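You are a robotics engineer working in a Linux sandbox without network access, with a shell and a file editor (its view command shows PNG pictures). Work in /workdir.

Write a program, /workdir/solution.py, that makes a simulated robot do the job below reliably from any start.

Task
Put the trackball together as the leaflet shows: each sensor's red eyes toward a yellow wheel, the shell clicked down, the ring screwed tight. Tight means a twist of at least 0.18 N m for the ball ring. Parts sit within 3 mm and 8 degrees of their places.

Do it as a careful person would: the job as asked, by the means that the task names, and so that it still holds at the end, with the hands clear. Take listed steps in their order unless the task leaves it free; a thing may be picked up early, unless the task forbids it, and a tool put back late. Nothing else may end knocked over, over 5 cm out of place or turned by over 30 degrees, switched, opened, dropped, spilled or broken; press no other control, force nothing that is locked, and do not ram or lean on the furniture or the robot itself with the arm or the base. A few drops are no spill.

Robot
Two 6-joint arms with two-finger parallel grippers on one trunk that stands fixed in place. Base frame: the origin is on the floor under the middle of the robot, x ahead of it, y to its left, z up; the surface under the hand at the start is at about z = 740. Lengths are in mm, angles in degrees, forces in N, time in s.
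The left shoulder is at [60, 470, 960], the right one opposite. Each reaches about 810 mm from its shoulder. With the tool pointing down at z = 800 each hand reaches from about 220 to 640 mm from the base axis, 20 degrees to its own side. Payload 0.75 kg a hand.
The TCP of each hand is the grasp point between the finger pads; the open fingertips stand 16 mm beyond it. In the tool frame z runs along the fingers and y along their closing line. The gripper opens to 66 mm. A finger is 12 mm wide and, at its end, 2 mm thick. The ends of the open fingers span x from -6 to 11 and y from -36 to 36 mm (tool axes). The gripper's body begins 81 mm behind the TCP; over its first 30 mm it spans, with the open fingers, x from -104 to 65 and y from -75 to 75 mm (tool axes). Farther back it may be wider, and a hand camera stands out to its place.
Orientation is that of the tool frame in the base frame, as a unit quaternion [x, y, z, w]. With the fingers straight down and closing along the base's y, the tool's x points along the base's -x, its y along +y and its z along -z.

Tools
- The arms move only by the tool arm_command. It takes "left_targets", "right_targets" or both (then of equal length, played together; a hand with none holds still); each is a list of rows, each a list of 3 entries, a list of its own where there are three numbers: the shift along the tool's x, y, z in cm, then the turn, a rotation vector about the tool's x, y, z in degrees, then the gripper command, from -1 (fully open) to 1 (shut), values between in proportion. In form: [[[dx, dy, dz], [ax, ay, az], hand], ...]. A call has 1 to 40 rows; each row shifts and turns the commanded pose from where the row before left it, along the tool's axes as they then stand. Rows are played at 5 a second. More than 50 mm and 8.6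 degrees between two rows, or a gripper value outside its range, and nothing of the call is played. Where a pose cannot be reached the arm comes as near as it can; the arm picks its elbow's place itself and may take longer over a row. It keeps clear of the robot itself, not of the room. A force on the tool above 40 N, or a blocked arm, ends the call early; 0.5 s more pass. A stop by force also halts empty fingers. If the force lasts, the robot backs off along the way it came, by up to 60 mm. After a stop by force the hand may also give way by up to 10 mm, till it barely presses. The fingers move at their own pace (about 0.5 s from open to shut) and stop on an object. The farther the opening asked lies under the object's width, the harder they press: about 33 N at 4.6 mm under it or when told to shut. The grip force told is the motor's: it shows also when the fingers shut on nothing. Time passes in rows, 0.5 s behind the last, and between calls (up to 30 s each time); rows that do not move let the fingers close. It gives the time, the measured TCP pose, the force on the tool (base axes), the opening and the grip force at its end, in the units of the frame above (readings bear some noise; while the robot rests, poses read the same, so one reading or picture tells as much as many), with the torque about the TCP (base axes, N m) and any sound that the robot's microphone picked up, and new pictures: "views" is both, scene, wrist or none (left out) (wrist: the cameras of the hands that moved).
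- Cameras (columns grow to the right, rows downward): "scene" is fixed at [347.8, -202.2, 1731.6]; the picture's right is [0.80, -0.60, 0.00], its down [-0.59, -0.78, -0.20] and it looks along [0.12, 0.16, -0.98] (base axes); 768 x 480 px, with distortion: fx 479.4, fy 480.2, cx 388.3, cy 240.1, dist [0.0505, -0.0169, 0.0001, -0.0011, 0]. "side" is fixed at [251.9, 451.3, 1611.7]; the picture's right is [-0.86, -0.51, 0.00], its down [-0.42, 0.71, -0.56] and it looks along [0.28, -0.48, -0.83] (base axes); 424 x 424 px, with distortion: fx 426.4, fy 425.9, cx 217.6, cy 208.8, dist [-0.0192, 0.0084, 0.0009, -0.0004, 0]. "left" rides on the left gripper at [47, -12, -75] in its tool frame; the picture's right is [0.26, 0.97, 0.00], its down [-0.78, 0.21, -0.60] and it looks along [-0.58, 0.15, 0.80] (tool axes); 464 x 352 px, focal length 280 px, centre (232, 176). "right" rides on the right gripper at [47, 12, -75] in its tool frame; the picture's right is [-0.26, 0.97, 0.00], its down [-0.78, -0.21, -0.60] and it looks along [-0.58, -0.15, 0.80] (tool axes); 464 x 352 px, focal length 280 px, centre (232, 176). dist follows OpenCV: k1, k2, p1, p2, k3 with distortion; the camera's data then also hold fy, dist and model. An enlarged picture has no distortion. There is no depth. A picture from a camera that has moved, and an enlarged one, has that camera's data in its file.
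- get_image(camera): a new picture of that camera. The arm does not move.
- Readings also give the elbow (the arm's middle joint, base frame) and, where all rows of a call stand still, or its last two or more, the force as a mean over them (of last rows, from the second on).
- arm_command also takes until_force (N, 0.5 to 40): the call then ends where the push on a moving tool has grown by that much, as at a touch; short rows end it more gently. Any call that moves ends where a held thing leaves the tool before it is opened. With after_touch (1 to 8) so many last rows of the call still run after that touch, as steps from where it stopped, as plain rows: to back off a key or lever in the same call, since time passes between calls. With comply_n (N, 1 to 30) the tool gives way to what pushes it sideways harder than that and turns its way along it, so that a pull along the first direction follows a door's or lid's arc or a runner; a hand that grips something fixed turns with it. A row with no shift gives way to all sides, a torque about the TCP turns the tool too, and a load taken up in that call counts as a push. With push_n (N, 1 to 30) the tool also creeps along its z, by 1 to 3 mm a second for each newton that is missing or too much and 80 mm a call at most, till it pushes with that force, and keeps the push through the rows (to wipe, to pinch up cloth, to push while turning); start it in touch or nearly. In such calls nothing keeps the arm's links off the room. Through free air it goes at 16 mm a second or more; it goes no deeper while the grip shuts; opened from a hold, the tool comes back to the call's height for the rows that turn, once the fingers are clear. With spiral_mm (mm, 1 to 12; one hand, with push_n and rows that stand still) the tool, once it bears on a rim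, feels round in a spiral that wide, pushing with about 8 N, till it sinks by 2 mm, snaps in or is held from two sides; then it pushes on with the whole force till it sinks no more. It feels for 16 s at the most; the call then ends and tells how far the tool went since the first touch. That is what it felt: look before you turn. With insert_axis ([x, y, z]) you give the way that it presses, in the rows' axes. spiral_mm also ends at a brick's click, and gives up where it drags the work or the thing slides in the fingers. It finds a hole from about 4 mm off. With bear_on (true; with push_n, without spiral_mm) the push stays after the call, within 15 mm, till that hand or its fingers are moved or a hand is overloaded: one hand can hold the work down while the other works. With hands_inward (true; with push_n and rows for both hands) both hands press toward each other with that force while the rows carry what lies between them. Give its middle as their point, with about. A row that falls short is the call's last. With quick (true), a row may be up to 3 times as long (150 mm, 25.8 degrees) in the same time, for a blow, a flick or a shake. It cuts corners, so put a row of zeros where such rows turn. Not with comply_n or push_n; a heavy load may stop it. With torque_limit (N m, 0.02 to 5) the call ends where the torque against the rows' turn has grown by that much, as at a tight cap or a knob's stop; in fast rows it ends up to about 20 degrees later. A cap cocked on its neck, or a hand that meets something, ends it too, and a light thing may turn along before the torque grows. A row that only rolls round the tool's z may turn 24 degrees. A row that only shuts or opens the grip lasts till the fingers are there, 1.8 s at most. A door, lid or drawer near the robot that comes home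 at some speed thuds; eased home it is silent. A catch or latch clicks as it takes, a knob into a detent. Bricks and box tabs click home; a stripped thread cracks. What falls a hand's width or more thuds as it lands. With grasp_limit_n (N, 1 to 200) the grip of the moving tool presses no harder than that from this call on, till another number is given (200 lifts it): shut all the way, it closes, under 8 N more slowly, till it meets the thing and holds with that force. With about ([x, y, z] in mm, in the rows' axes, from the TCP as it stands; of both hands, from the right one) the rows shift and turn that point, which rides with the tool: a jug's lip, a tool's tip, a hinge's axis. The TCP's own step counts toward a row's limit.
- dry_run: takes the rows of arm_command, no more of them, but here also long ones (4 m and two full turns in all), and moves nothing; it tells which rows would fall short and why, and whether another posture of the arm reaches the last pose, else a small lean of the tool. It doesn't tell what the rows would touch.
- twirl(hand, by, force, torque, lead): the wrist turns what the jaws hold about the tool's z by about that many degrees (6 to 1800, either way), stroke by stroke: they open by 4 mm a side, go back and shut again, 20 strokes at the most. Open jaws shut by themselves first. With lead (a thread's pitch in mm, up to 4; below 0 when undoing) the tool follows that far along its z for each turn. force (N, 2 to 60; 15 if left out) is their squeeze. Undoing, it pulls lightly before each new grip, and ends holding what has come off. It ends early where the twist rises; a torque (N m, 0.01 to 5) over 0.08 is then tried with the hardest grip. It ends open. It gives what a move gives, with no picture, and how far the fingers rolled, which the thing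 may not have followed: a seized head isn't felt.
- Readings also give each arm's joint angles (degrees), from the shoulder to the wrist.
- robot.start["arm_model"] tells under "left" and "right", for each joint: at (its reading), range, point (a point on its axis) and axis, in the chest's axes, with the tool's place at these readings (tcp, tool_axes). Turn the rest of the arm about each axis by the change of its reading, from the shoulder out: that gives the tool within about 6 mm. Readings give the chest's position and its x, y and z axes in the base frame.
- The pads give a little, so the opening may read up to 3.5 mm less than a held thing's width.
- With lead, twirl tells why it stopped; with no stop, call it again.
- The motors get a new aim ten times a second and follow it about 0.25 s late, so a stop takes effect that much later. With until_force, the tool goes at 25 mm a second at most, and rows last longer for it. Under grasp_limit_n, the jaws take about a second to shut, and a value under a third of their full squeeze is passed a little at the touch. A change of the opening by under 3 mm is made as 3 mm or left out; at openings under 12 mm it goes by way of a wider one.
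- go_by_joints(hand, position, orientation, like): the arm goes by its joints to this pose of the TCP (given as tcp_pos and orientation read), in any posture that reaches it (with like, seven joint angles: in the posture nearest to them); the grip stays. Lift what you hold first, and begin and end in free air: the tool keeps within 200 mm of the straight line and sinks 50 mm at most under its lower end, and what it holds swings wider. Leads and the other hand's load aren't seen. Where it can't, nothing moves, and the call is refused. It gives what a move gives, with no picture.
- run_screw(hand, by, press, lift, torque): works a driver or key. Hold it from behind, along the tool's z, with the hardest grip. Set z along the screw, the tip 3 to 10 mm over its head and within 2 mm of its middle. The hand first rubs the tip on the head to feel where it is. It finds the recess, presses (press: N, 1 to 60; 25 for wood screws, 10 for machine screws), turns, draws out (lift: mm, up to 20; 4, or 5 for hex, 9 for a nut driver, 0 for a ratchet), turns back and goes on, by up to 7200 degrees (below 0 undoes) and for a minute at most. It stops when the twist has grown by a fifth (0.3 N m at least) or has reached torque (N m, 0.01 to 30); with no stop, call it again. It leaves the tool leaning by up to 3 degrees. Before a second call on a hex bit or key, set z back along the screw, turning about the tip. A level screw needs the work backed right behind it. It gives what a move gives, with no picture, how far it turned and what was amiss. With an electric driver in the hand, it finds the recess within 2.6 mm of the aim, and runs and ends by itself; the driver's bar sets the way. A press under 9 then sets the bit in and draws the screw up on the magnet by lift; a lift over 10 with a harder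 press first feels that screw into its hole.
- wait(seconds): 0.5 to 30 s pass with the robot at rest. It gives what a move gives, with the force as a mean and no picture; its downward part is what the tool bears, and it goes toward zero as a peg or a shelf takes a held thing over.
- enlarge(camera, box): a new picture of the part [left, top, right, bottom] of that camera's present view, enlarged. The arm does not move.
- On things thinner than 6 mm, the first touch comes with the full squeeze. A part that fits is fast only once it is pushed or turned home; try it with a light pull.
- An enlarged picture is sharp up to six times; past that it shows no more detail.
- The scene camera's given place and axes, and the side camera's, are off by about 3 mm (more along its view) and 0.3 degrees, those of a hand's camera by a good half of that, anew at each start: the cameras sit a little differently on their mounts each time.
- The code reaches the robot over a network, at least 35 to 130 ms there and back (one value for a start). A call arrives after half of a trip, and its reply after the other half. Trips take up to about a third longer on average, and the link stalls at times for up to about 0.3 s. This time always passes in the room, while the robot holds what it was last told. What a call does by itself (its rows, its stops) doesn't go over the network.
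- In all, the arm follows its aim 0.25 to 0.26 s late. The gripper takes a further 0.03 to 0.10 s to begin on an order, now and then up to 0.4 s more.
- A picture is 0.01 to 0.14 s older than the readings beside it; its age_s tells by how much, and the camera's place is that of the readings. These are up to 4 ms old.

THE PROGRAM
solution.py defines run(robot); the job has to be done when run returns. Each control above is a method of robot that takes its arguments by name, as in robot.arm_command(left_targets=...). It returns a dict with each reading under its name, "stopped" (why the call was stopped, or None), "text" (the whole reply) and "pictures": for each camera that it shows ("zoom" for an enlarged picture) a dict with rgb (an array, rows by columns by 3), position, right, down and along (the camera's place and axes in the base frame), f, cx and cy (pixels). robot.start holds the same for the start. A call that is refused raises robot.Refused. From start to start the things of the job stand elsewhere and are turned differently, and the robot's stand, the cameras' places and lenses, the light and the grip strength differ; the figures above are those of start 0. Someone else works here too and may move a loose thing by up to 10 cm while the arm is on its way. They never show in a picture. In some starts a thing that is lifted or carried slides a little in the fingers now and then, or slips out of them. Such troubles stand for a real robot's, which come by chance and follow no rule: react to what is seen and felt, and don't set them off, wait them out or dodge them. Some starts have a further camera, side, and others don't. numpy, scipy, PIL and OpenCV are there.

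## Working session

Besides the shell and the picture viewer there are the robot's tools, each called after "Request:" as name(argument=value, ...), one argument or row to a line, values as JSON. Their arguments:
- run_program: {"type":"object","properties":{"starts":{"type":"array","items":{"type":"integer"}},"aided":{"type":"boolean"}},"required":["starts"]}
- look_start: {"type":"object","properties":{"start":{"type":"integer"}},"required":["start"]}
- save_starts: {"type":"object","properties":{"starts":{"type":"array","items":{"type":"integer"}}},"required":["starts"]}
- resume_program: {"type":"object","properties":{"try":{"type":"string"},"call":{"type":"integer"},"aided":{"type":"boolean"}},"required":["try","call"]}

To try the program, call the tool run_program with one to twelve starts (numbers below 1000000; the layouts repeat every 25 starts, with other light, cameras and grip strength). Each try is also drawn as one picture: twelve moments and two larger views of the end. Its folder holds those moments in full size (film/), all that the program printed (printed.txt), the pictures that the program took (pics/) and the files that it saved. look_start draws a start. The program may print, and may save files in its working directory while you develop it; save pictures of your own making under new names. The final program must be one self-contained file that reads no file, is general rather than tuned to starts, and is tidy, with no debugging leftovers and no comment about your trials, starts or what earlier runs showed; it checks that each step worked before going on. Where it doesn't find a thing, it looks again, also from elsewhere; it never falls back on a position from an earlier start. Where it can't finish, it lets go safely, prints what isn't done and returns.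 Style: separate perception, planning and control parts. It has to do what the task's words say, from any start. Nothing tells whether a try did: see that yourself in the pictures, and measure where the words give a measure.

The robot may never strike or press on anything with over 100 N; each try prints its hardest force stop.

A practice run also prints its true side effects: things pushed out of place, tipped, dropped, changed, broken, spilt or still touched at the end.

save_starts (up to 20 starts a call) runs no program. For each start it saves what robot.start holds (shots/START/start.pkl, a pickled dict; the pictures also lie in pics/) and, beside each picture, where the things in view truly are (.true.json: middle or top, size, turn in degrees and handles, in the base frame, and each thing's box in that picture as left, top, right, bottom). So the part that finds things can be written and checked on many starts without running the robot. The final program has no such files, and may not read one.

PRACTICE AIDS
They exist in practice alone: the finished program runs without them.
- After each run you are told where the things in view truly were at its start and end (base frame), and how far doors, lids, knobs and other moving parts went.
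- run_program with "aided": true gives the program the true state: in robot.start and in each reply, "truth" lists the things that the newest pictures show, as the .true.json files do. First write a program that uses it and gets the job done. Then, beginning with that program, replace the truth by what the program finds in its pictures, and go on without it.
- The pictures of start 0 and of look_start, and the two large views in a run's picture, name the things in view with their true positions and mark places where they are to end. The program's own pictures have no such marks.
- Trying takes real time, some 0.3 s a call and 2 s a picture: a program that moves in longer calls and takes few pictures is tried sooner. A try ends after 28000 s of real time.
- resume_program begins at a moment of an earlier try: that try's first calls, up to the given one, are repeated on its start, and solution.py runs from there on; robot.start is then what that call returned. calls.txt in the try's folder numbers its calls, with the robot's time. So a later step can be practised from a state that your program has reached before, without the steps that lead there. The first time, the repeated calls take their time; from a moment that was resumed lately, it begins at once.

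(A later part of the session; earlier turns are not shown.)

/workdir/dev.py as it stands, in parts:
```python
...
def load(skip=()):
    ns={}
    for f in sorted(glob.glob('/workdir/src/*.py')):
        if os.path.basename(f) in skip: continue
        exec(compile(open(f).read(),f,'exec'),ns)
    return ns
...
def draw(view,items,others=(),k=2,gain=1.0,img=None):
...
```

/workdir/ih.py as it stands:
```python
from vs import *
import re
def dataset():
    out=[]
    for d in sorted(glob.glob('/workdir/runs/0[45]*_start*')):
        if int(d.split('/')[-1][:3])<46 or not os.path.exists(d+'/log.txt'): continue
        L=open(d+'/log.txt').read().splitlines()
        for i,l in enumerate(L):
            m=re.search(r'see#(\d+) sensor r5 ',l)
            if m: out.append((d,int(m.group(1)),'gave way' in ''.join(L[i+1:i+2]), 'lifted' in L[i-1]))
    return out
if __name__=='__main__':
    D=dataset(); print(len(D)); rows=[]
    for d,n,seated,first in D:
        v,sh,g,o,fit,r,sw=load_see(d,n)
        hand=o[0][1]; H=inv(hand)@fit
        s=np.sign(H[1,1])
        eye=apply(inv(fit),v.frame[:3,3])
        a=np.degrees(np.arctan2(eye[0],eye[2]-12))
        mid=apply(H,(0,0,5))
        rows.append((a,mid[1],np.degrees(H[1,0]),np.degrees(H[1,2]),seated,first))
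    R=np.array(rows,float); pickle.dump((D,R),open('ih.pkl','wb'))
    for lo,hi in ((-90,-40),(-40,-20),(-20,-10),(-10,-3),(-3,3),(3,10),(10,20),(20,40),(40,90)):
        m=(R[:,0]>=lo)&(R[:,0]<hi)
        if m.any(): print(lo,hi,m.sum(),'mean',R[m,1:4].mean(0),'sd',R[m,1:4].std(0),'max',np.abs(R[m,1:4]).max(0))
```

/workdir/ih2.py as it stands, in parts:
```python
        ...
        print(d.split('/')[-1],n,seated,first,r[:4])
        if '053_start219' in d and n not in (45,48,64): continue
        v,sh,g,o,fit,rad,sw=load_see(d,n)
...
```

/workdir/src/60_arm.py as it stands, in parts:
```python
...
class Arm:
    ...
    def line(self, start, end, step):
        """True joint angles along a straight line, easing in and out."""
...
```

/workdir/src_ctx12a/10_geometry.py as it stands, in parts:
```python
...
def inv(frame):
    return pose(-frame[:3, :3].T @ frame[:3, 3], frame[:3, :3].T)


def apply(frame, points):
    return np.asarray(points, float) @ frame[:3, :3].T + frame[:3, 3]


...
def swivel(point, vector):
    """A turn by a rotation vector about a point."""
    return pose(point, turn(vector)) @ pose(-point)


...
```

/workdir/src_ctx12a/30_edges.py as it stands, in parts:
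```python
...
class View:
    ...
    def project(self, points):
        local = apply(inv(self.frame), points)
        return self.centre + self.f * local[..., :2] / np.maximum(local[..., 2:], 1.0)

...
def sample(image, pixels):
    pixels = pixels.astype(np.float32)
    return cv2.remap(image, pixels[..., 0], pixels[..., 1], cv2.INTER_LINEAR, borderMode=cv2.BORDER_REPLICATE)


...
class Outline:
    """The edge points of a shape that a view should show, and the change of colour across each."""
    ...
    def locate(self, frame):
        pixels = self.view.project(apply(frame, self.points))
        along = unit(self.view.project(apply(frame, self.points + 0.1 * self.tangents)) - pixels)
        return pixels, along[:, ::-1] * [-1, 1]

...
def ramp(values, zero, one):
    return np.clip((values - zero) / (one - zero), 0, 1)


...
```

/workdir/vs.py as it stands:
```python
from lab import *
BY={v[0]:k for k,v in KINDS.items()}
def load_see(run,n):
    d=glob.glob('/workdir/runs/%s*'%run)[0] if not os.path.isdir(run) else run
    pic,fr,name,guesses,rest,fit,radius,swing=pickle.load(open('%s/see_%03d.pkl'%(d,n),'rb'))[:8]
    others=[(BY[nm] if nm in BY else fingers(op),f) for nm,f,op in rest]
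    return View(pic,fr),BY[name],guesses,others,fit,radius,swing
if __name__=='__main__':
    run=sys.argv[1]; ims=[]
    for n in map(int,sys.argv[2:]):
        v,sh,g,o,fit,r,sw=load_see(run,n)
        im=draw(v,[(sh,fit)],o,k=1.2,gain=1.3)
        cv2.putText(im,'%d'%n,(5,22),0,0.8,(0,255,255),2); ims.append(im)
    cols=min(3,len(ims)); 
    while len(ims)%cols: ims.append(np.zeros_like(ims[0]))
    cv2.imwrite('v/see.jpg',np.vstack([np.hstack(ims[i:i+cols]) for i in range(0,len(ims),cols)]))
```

View /workdir/v/see.jpg

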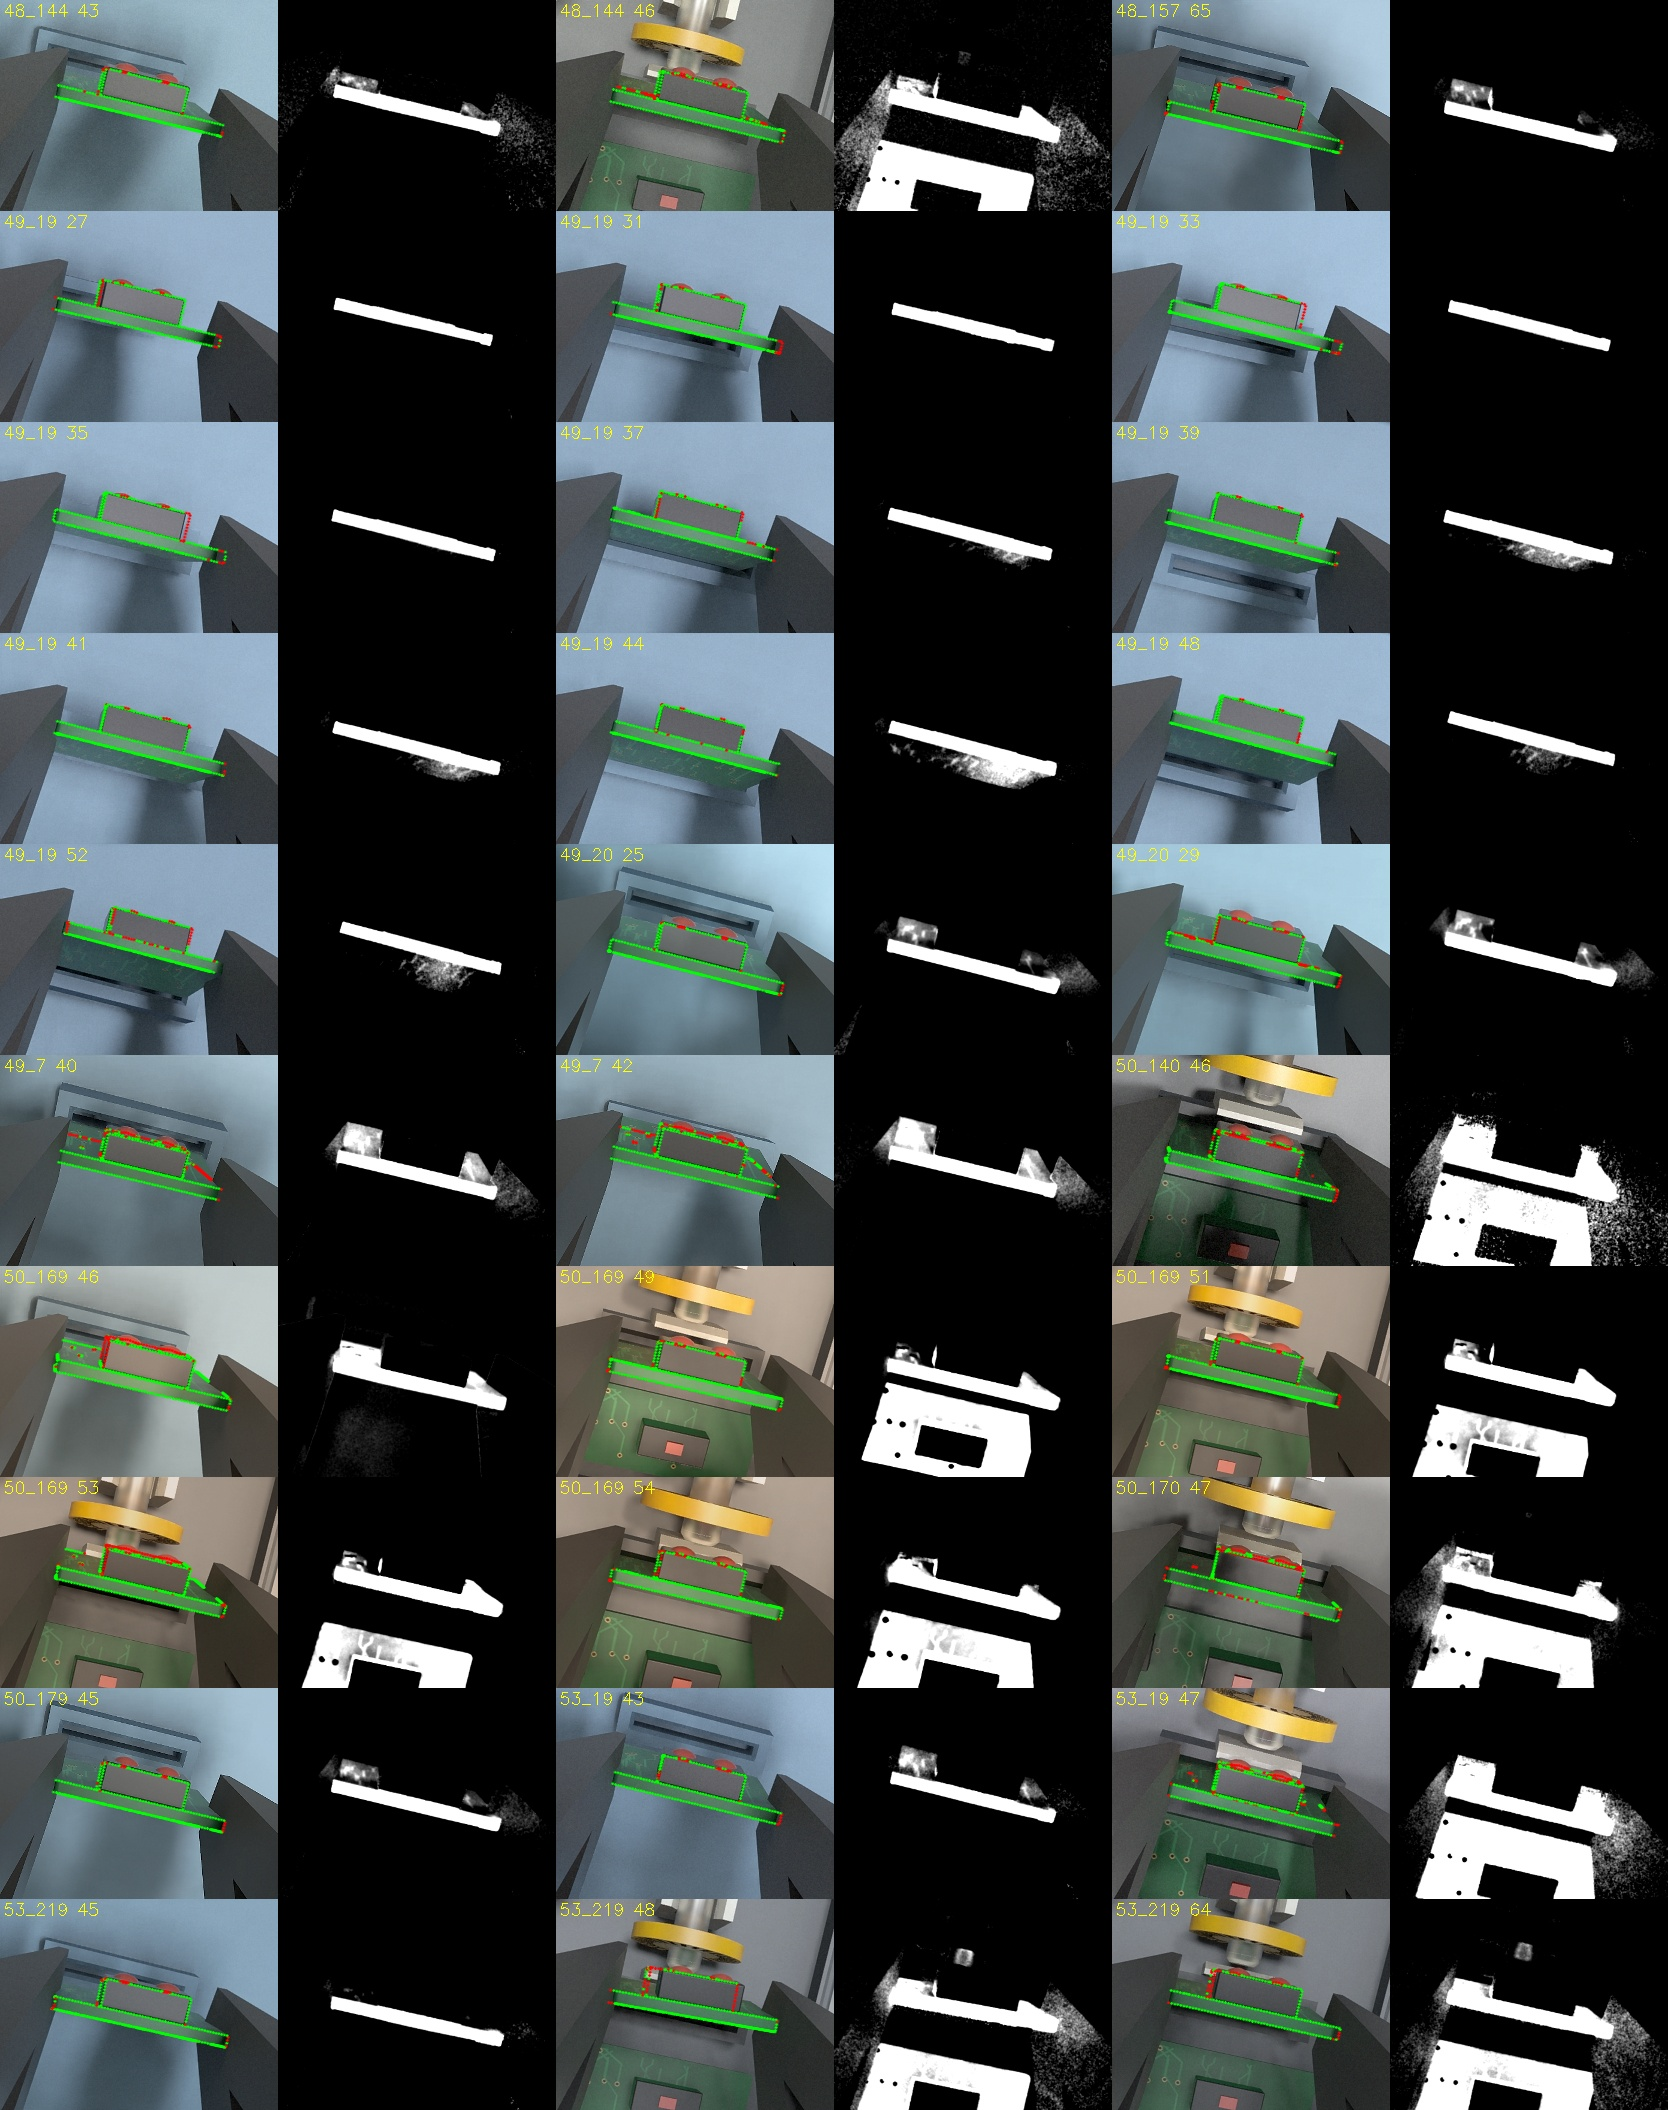

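```bash
cd /workdir; export OMP_NUM_THREADS=1 OPENBLAS_NUM_THREADS=1; cat > ih3.py <<'E'
from ih import *
def evidence(view, shape, frame, others, LEVEL=0.03, PEN=0.35):
    outline = Outline(view, shape, frame, others)
    if len(outline.points) < 6: return 0.0
    pixels, normals = outline.locate(frame)
    slopes = (sample(view.log, (pixels + normals)[None]) - sample(view.log, (pixels - normals)[None]))[0] / 2
    apart = pixels[:, None] - pixels
    facing = normals @ normals.T
    run = (np.linalg.norm(apart, axis=2) < 12) & (np.abs(facing) > 0.95) & (np.abs(np.einsum("ijk,ik->ij", apart, normals)) < 2)
    clear = np.linalg.norm((run * np.sign(facing)) @ slopes, axis=1) / run.sum(1)
    length = np.linalg.norm(view.project(apply(frame, outline.points + outline.tangents)) - pixels, axis=1)
    share = length / np.maximum(run @ length * 0.4, 24)
    return share @ (np.minimum(clear / LEVEL, 1) - PEN)
def view_angle(v,F):
    eye=apply(inv(F),v.frame[:3,3]); return np.degrees(np.arctan2(eye[0],eye[2]-12))
if __name__=='__main__':
    D,R=pickle.load(open('ih.pkl','rb'))
    cases=[('048_start144',43),('048_start144',46),('049_start19',27),('049_start19',35),('049_start19',39),('049_start19',48),('049_start20',25),('050_start140',46),('050_start169',49),('053_start219',45),('053_start219',58),('053_start219',66)]
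    W,H=420,200; out=[]
    for d,n in cases:
        v,sh,g,o,fit,rad,sw=load_see(d,n)
        leans=np.arange(-24,24.1,1.0); t=time.time()
        Fs=[fit@swivel(12*Z,Y*l) for l in leans]
        e=np.array([evidence(v,sh,F,o) for F in Fs]); a=np.array([view_angle(v,F) for F in Fs])
        im=np.full((H,W,3),255,np.uint8)
        pts=np.c_[W/2+a*8,H-10-(e-e.min())/(np.ptp(e))*(H-40)].astype(np.int32)
        cv2.line(im,(W//2,0),(W//2,H),(200,200,200)); cv2.polylines(im,[pts],False,(0,0,0))
        cv2.putText(im,'%s %d  %.0f..%.0f best %.0f'%(d,n,e.min(),e.max(),a[e.argmax()]),(3,16),0,0.5,(0,0,255),1)
        dr=cv2.resize(draw(v,[(sh,Fs[e.argmax()])],o,k=1,gain=1.4)[50:280],(W,H))
        out+=[im,dr]
    print(time.time()-t)
    cv2.imwrite('v/see.jpg',np.vstack([np.hstack(out[i:i+4]) for i in range(0,len(out),4)]))
E
python ih3.py
```

```text
0.929145097732544
```

View /workdir/v/see.jpg

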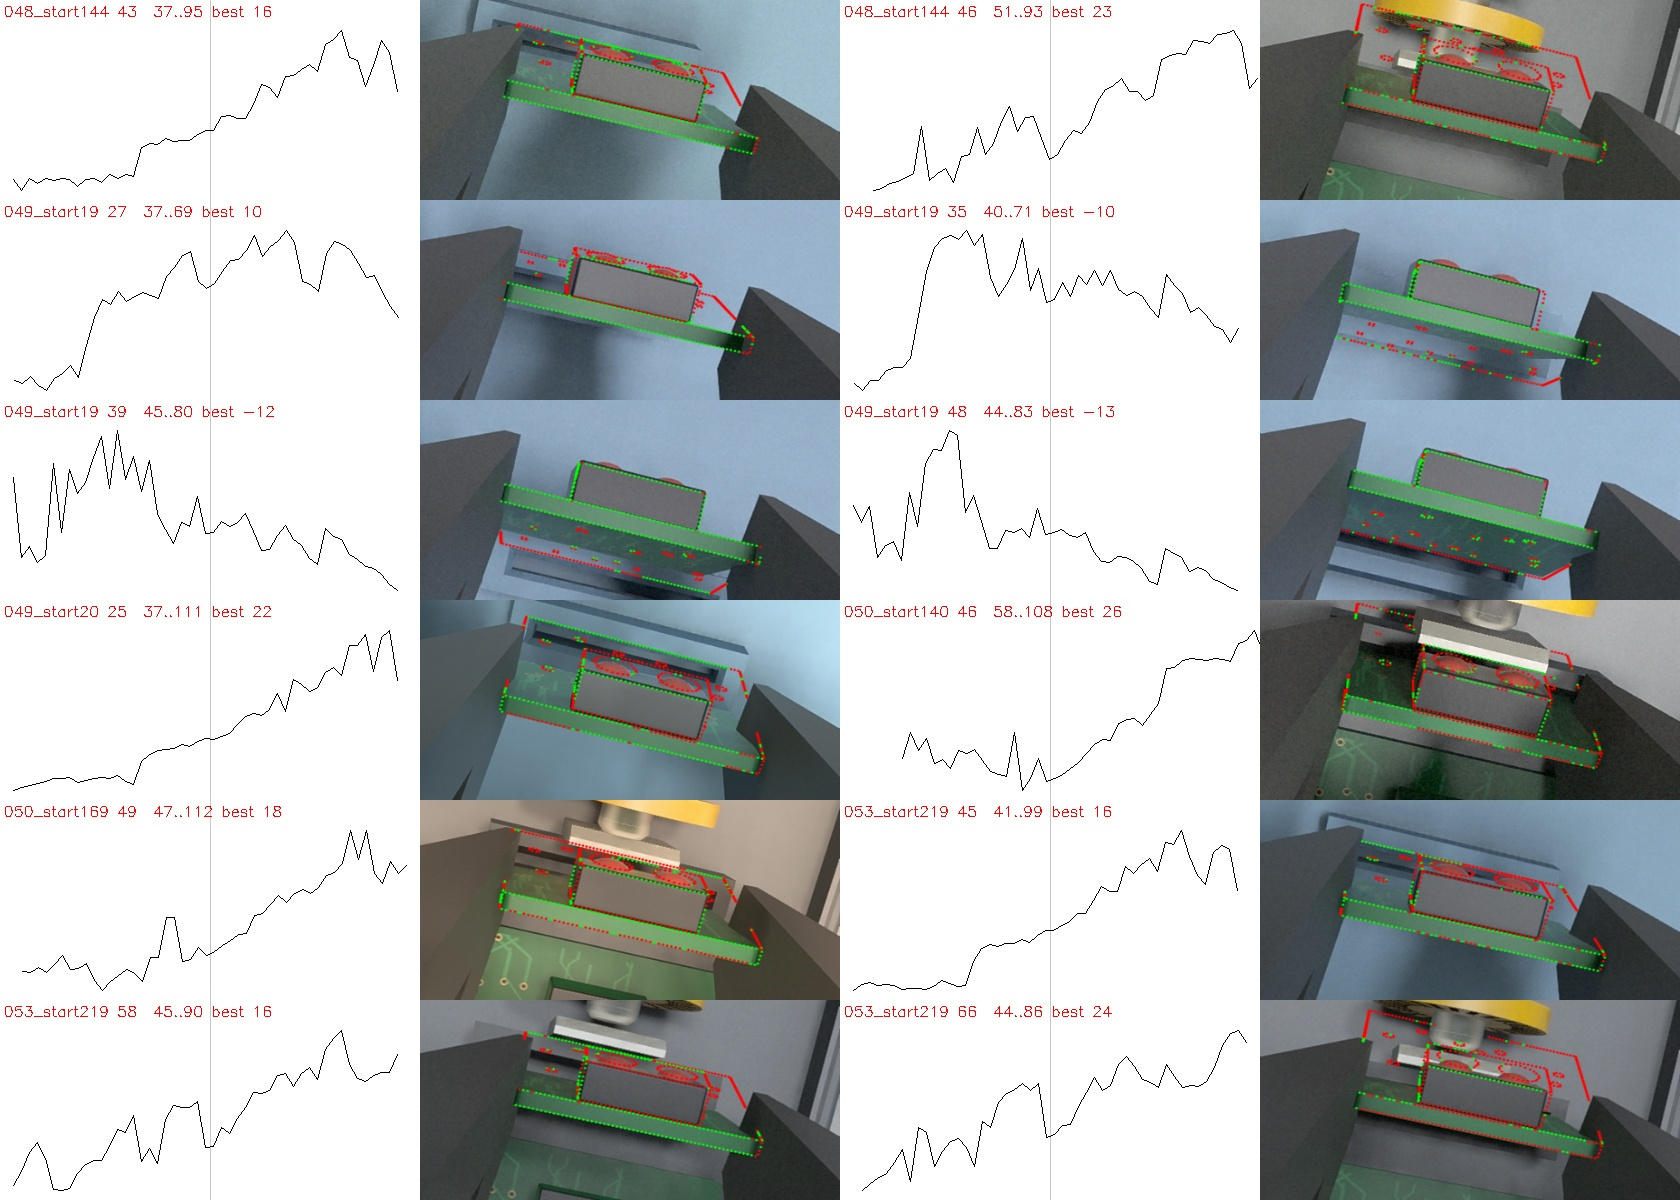

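```bash
cd /workdir; export OMP_NUM_THREADS=1 OPENBLAS_NUM_THREADS=1; cat > ih4.py <<'E'
from ih import *
cases=[('048_start144',43),('048_start144',46),('049_start19',27),('049_start19',35),('049_start19',37),('049_start19',48),('049_start20',25),('050_start140',46),('050_start169',49),('053_start219',45),('053_start219',58),('053_start219',66),('050_start179',45),('053_start19',43),('048_start157',65),('049_start7',40)]
W,H=420,200; out=[]
for d,n in cases:
    v,sh,g,o,fit,rad,sw=load_see(d,n)
    log=cv2.GaussianBlur(v.log,(0,0),1.0); c=log[...,1]-0.3*log[...,0]-0.7*log[...,2] if False else log[...,1]-0.5*log[...,0]-0.5*log[...,2]
    c=c-np.median(c)
    gi=cv2.applyColorMap((255*ramp(c,-0.05,0.2)).astype(np.uint8),cv2.COLORMAP_JET)
    im=(255*(v.rgb[...,::-1]/255.)**(1/1.4)).astype(np.uint8)
    im=cv2.resize(im[50:280],(W,H)); cv2.putText(im,'%s %d'%(d,n),(3,16),0,0.5,(0,255,255),1)
    out+=[im,cv2.resize(gi[50:280],(W,H))]
cv2.imwrite('v/see.jpg',np.vstack([np.hstack(out[i:i+4]) for i in range(0,len(out),4)]))
E
python ih4.py
```

```text
(no output)
```

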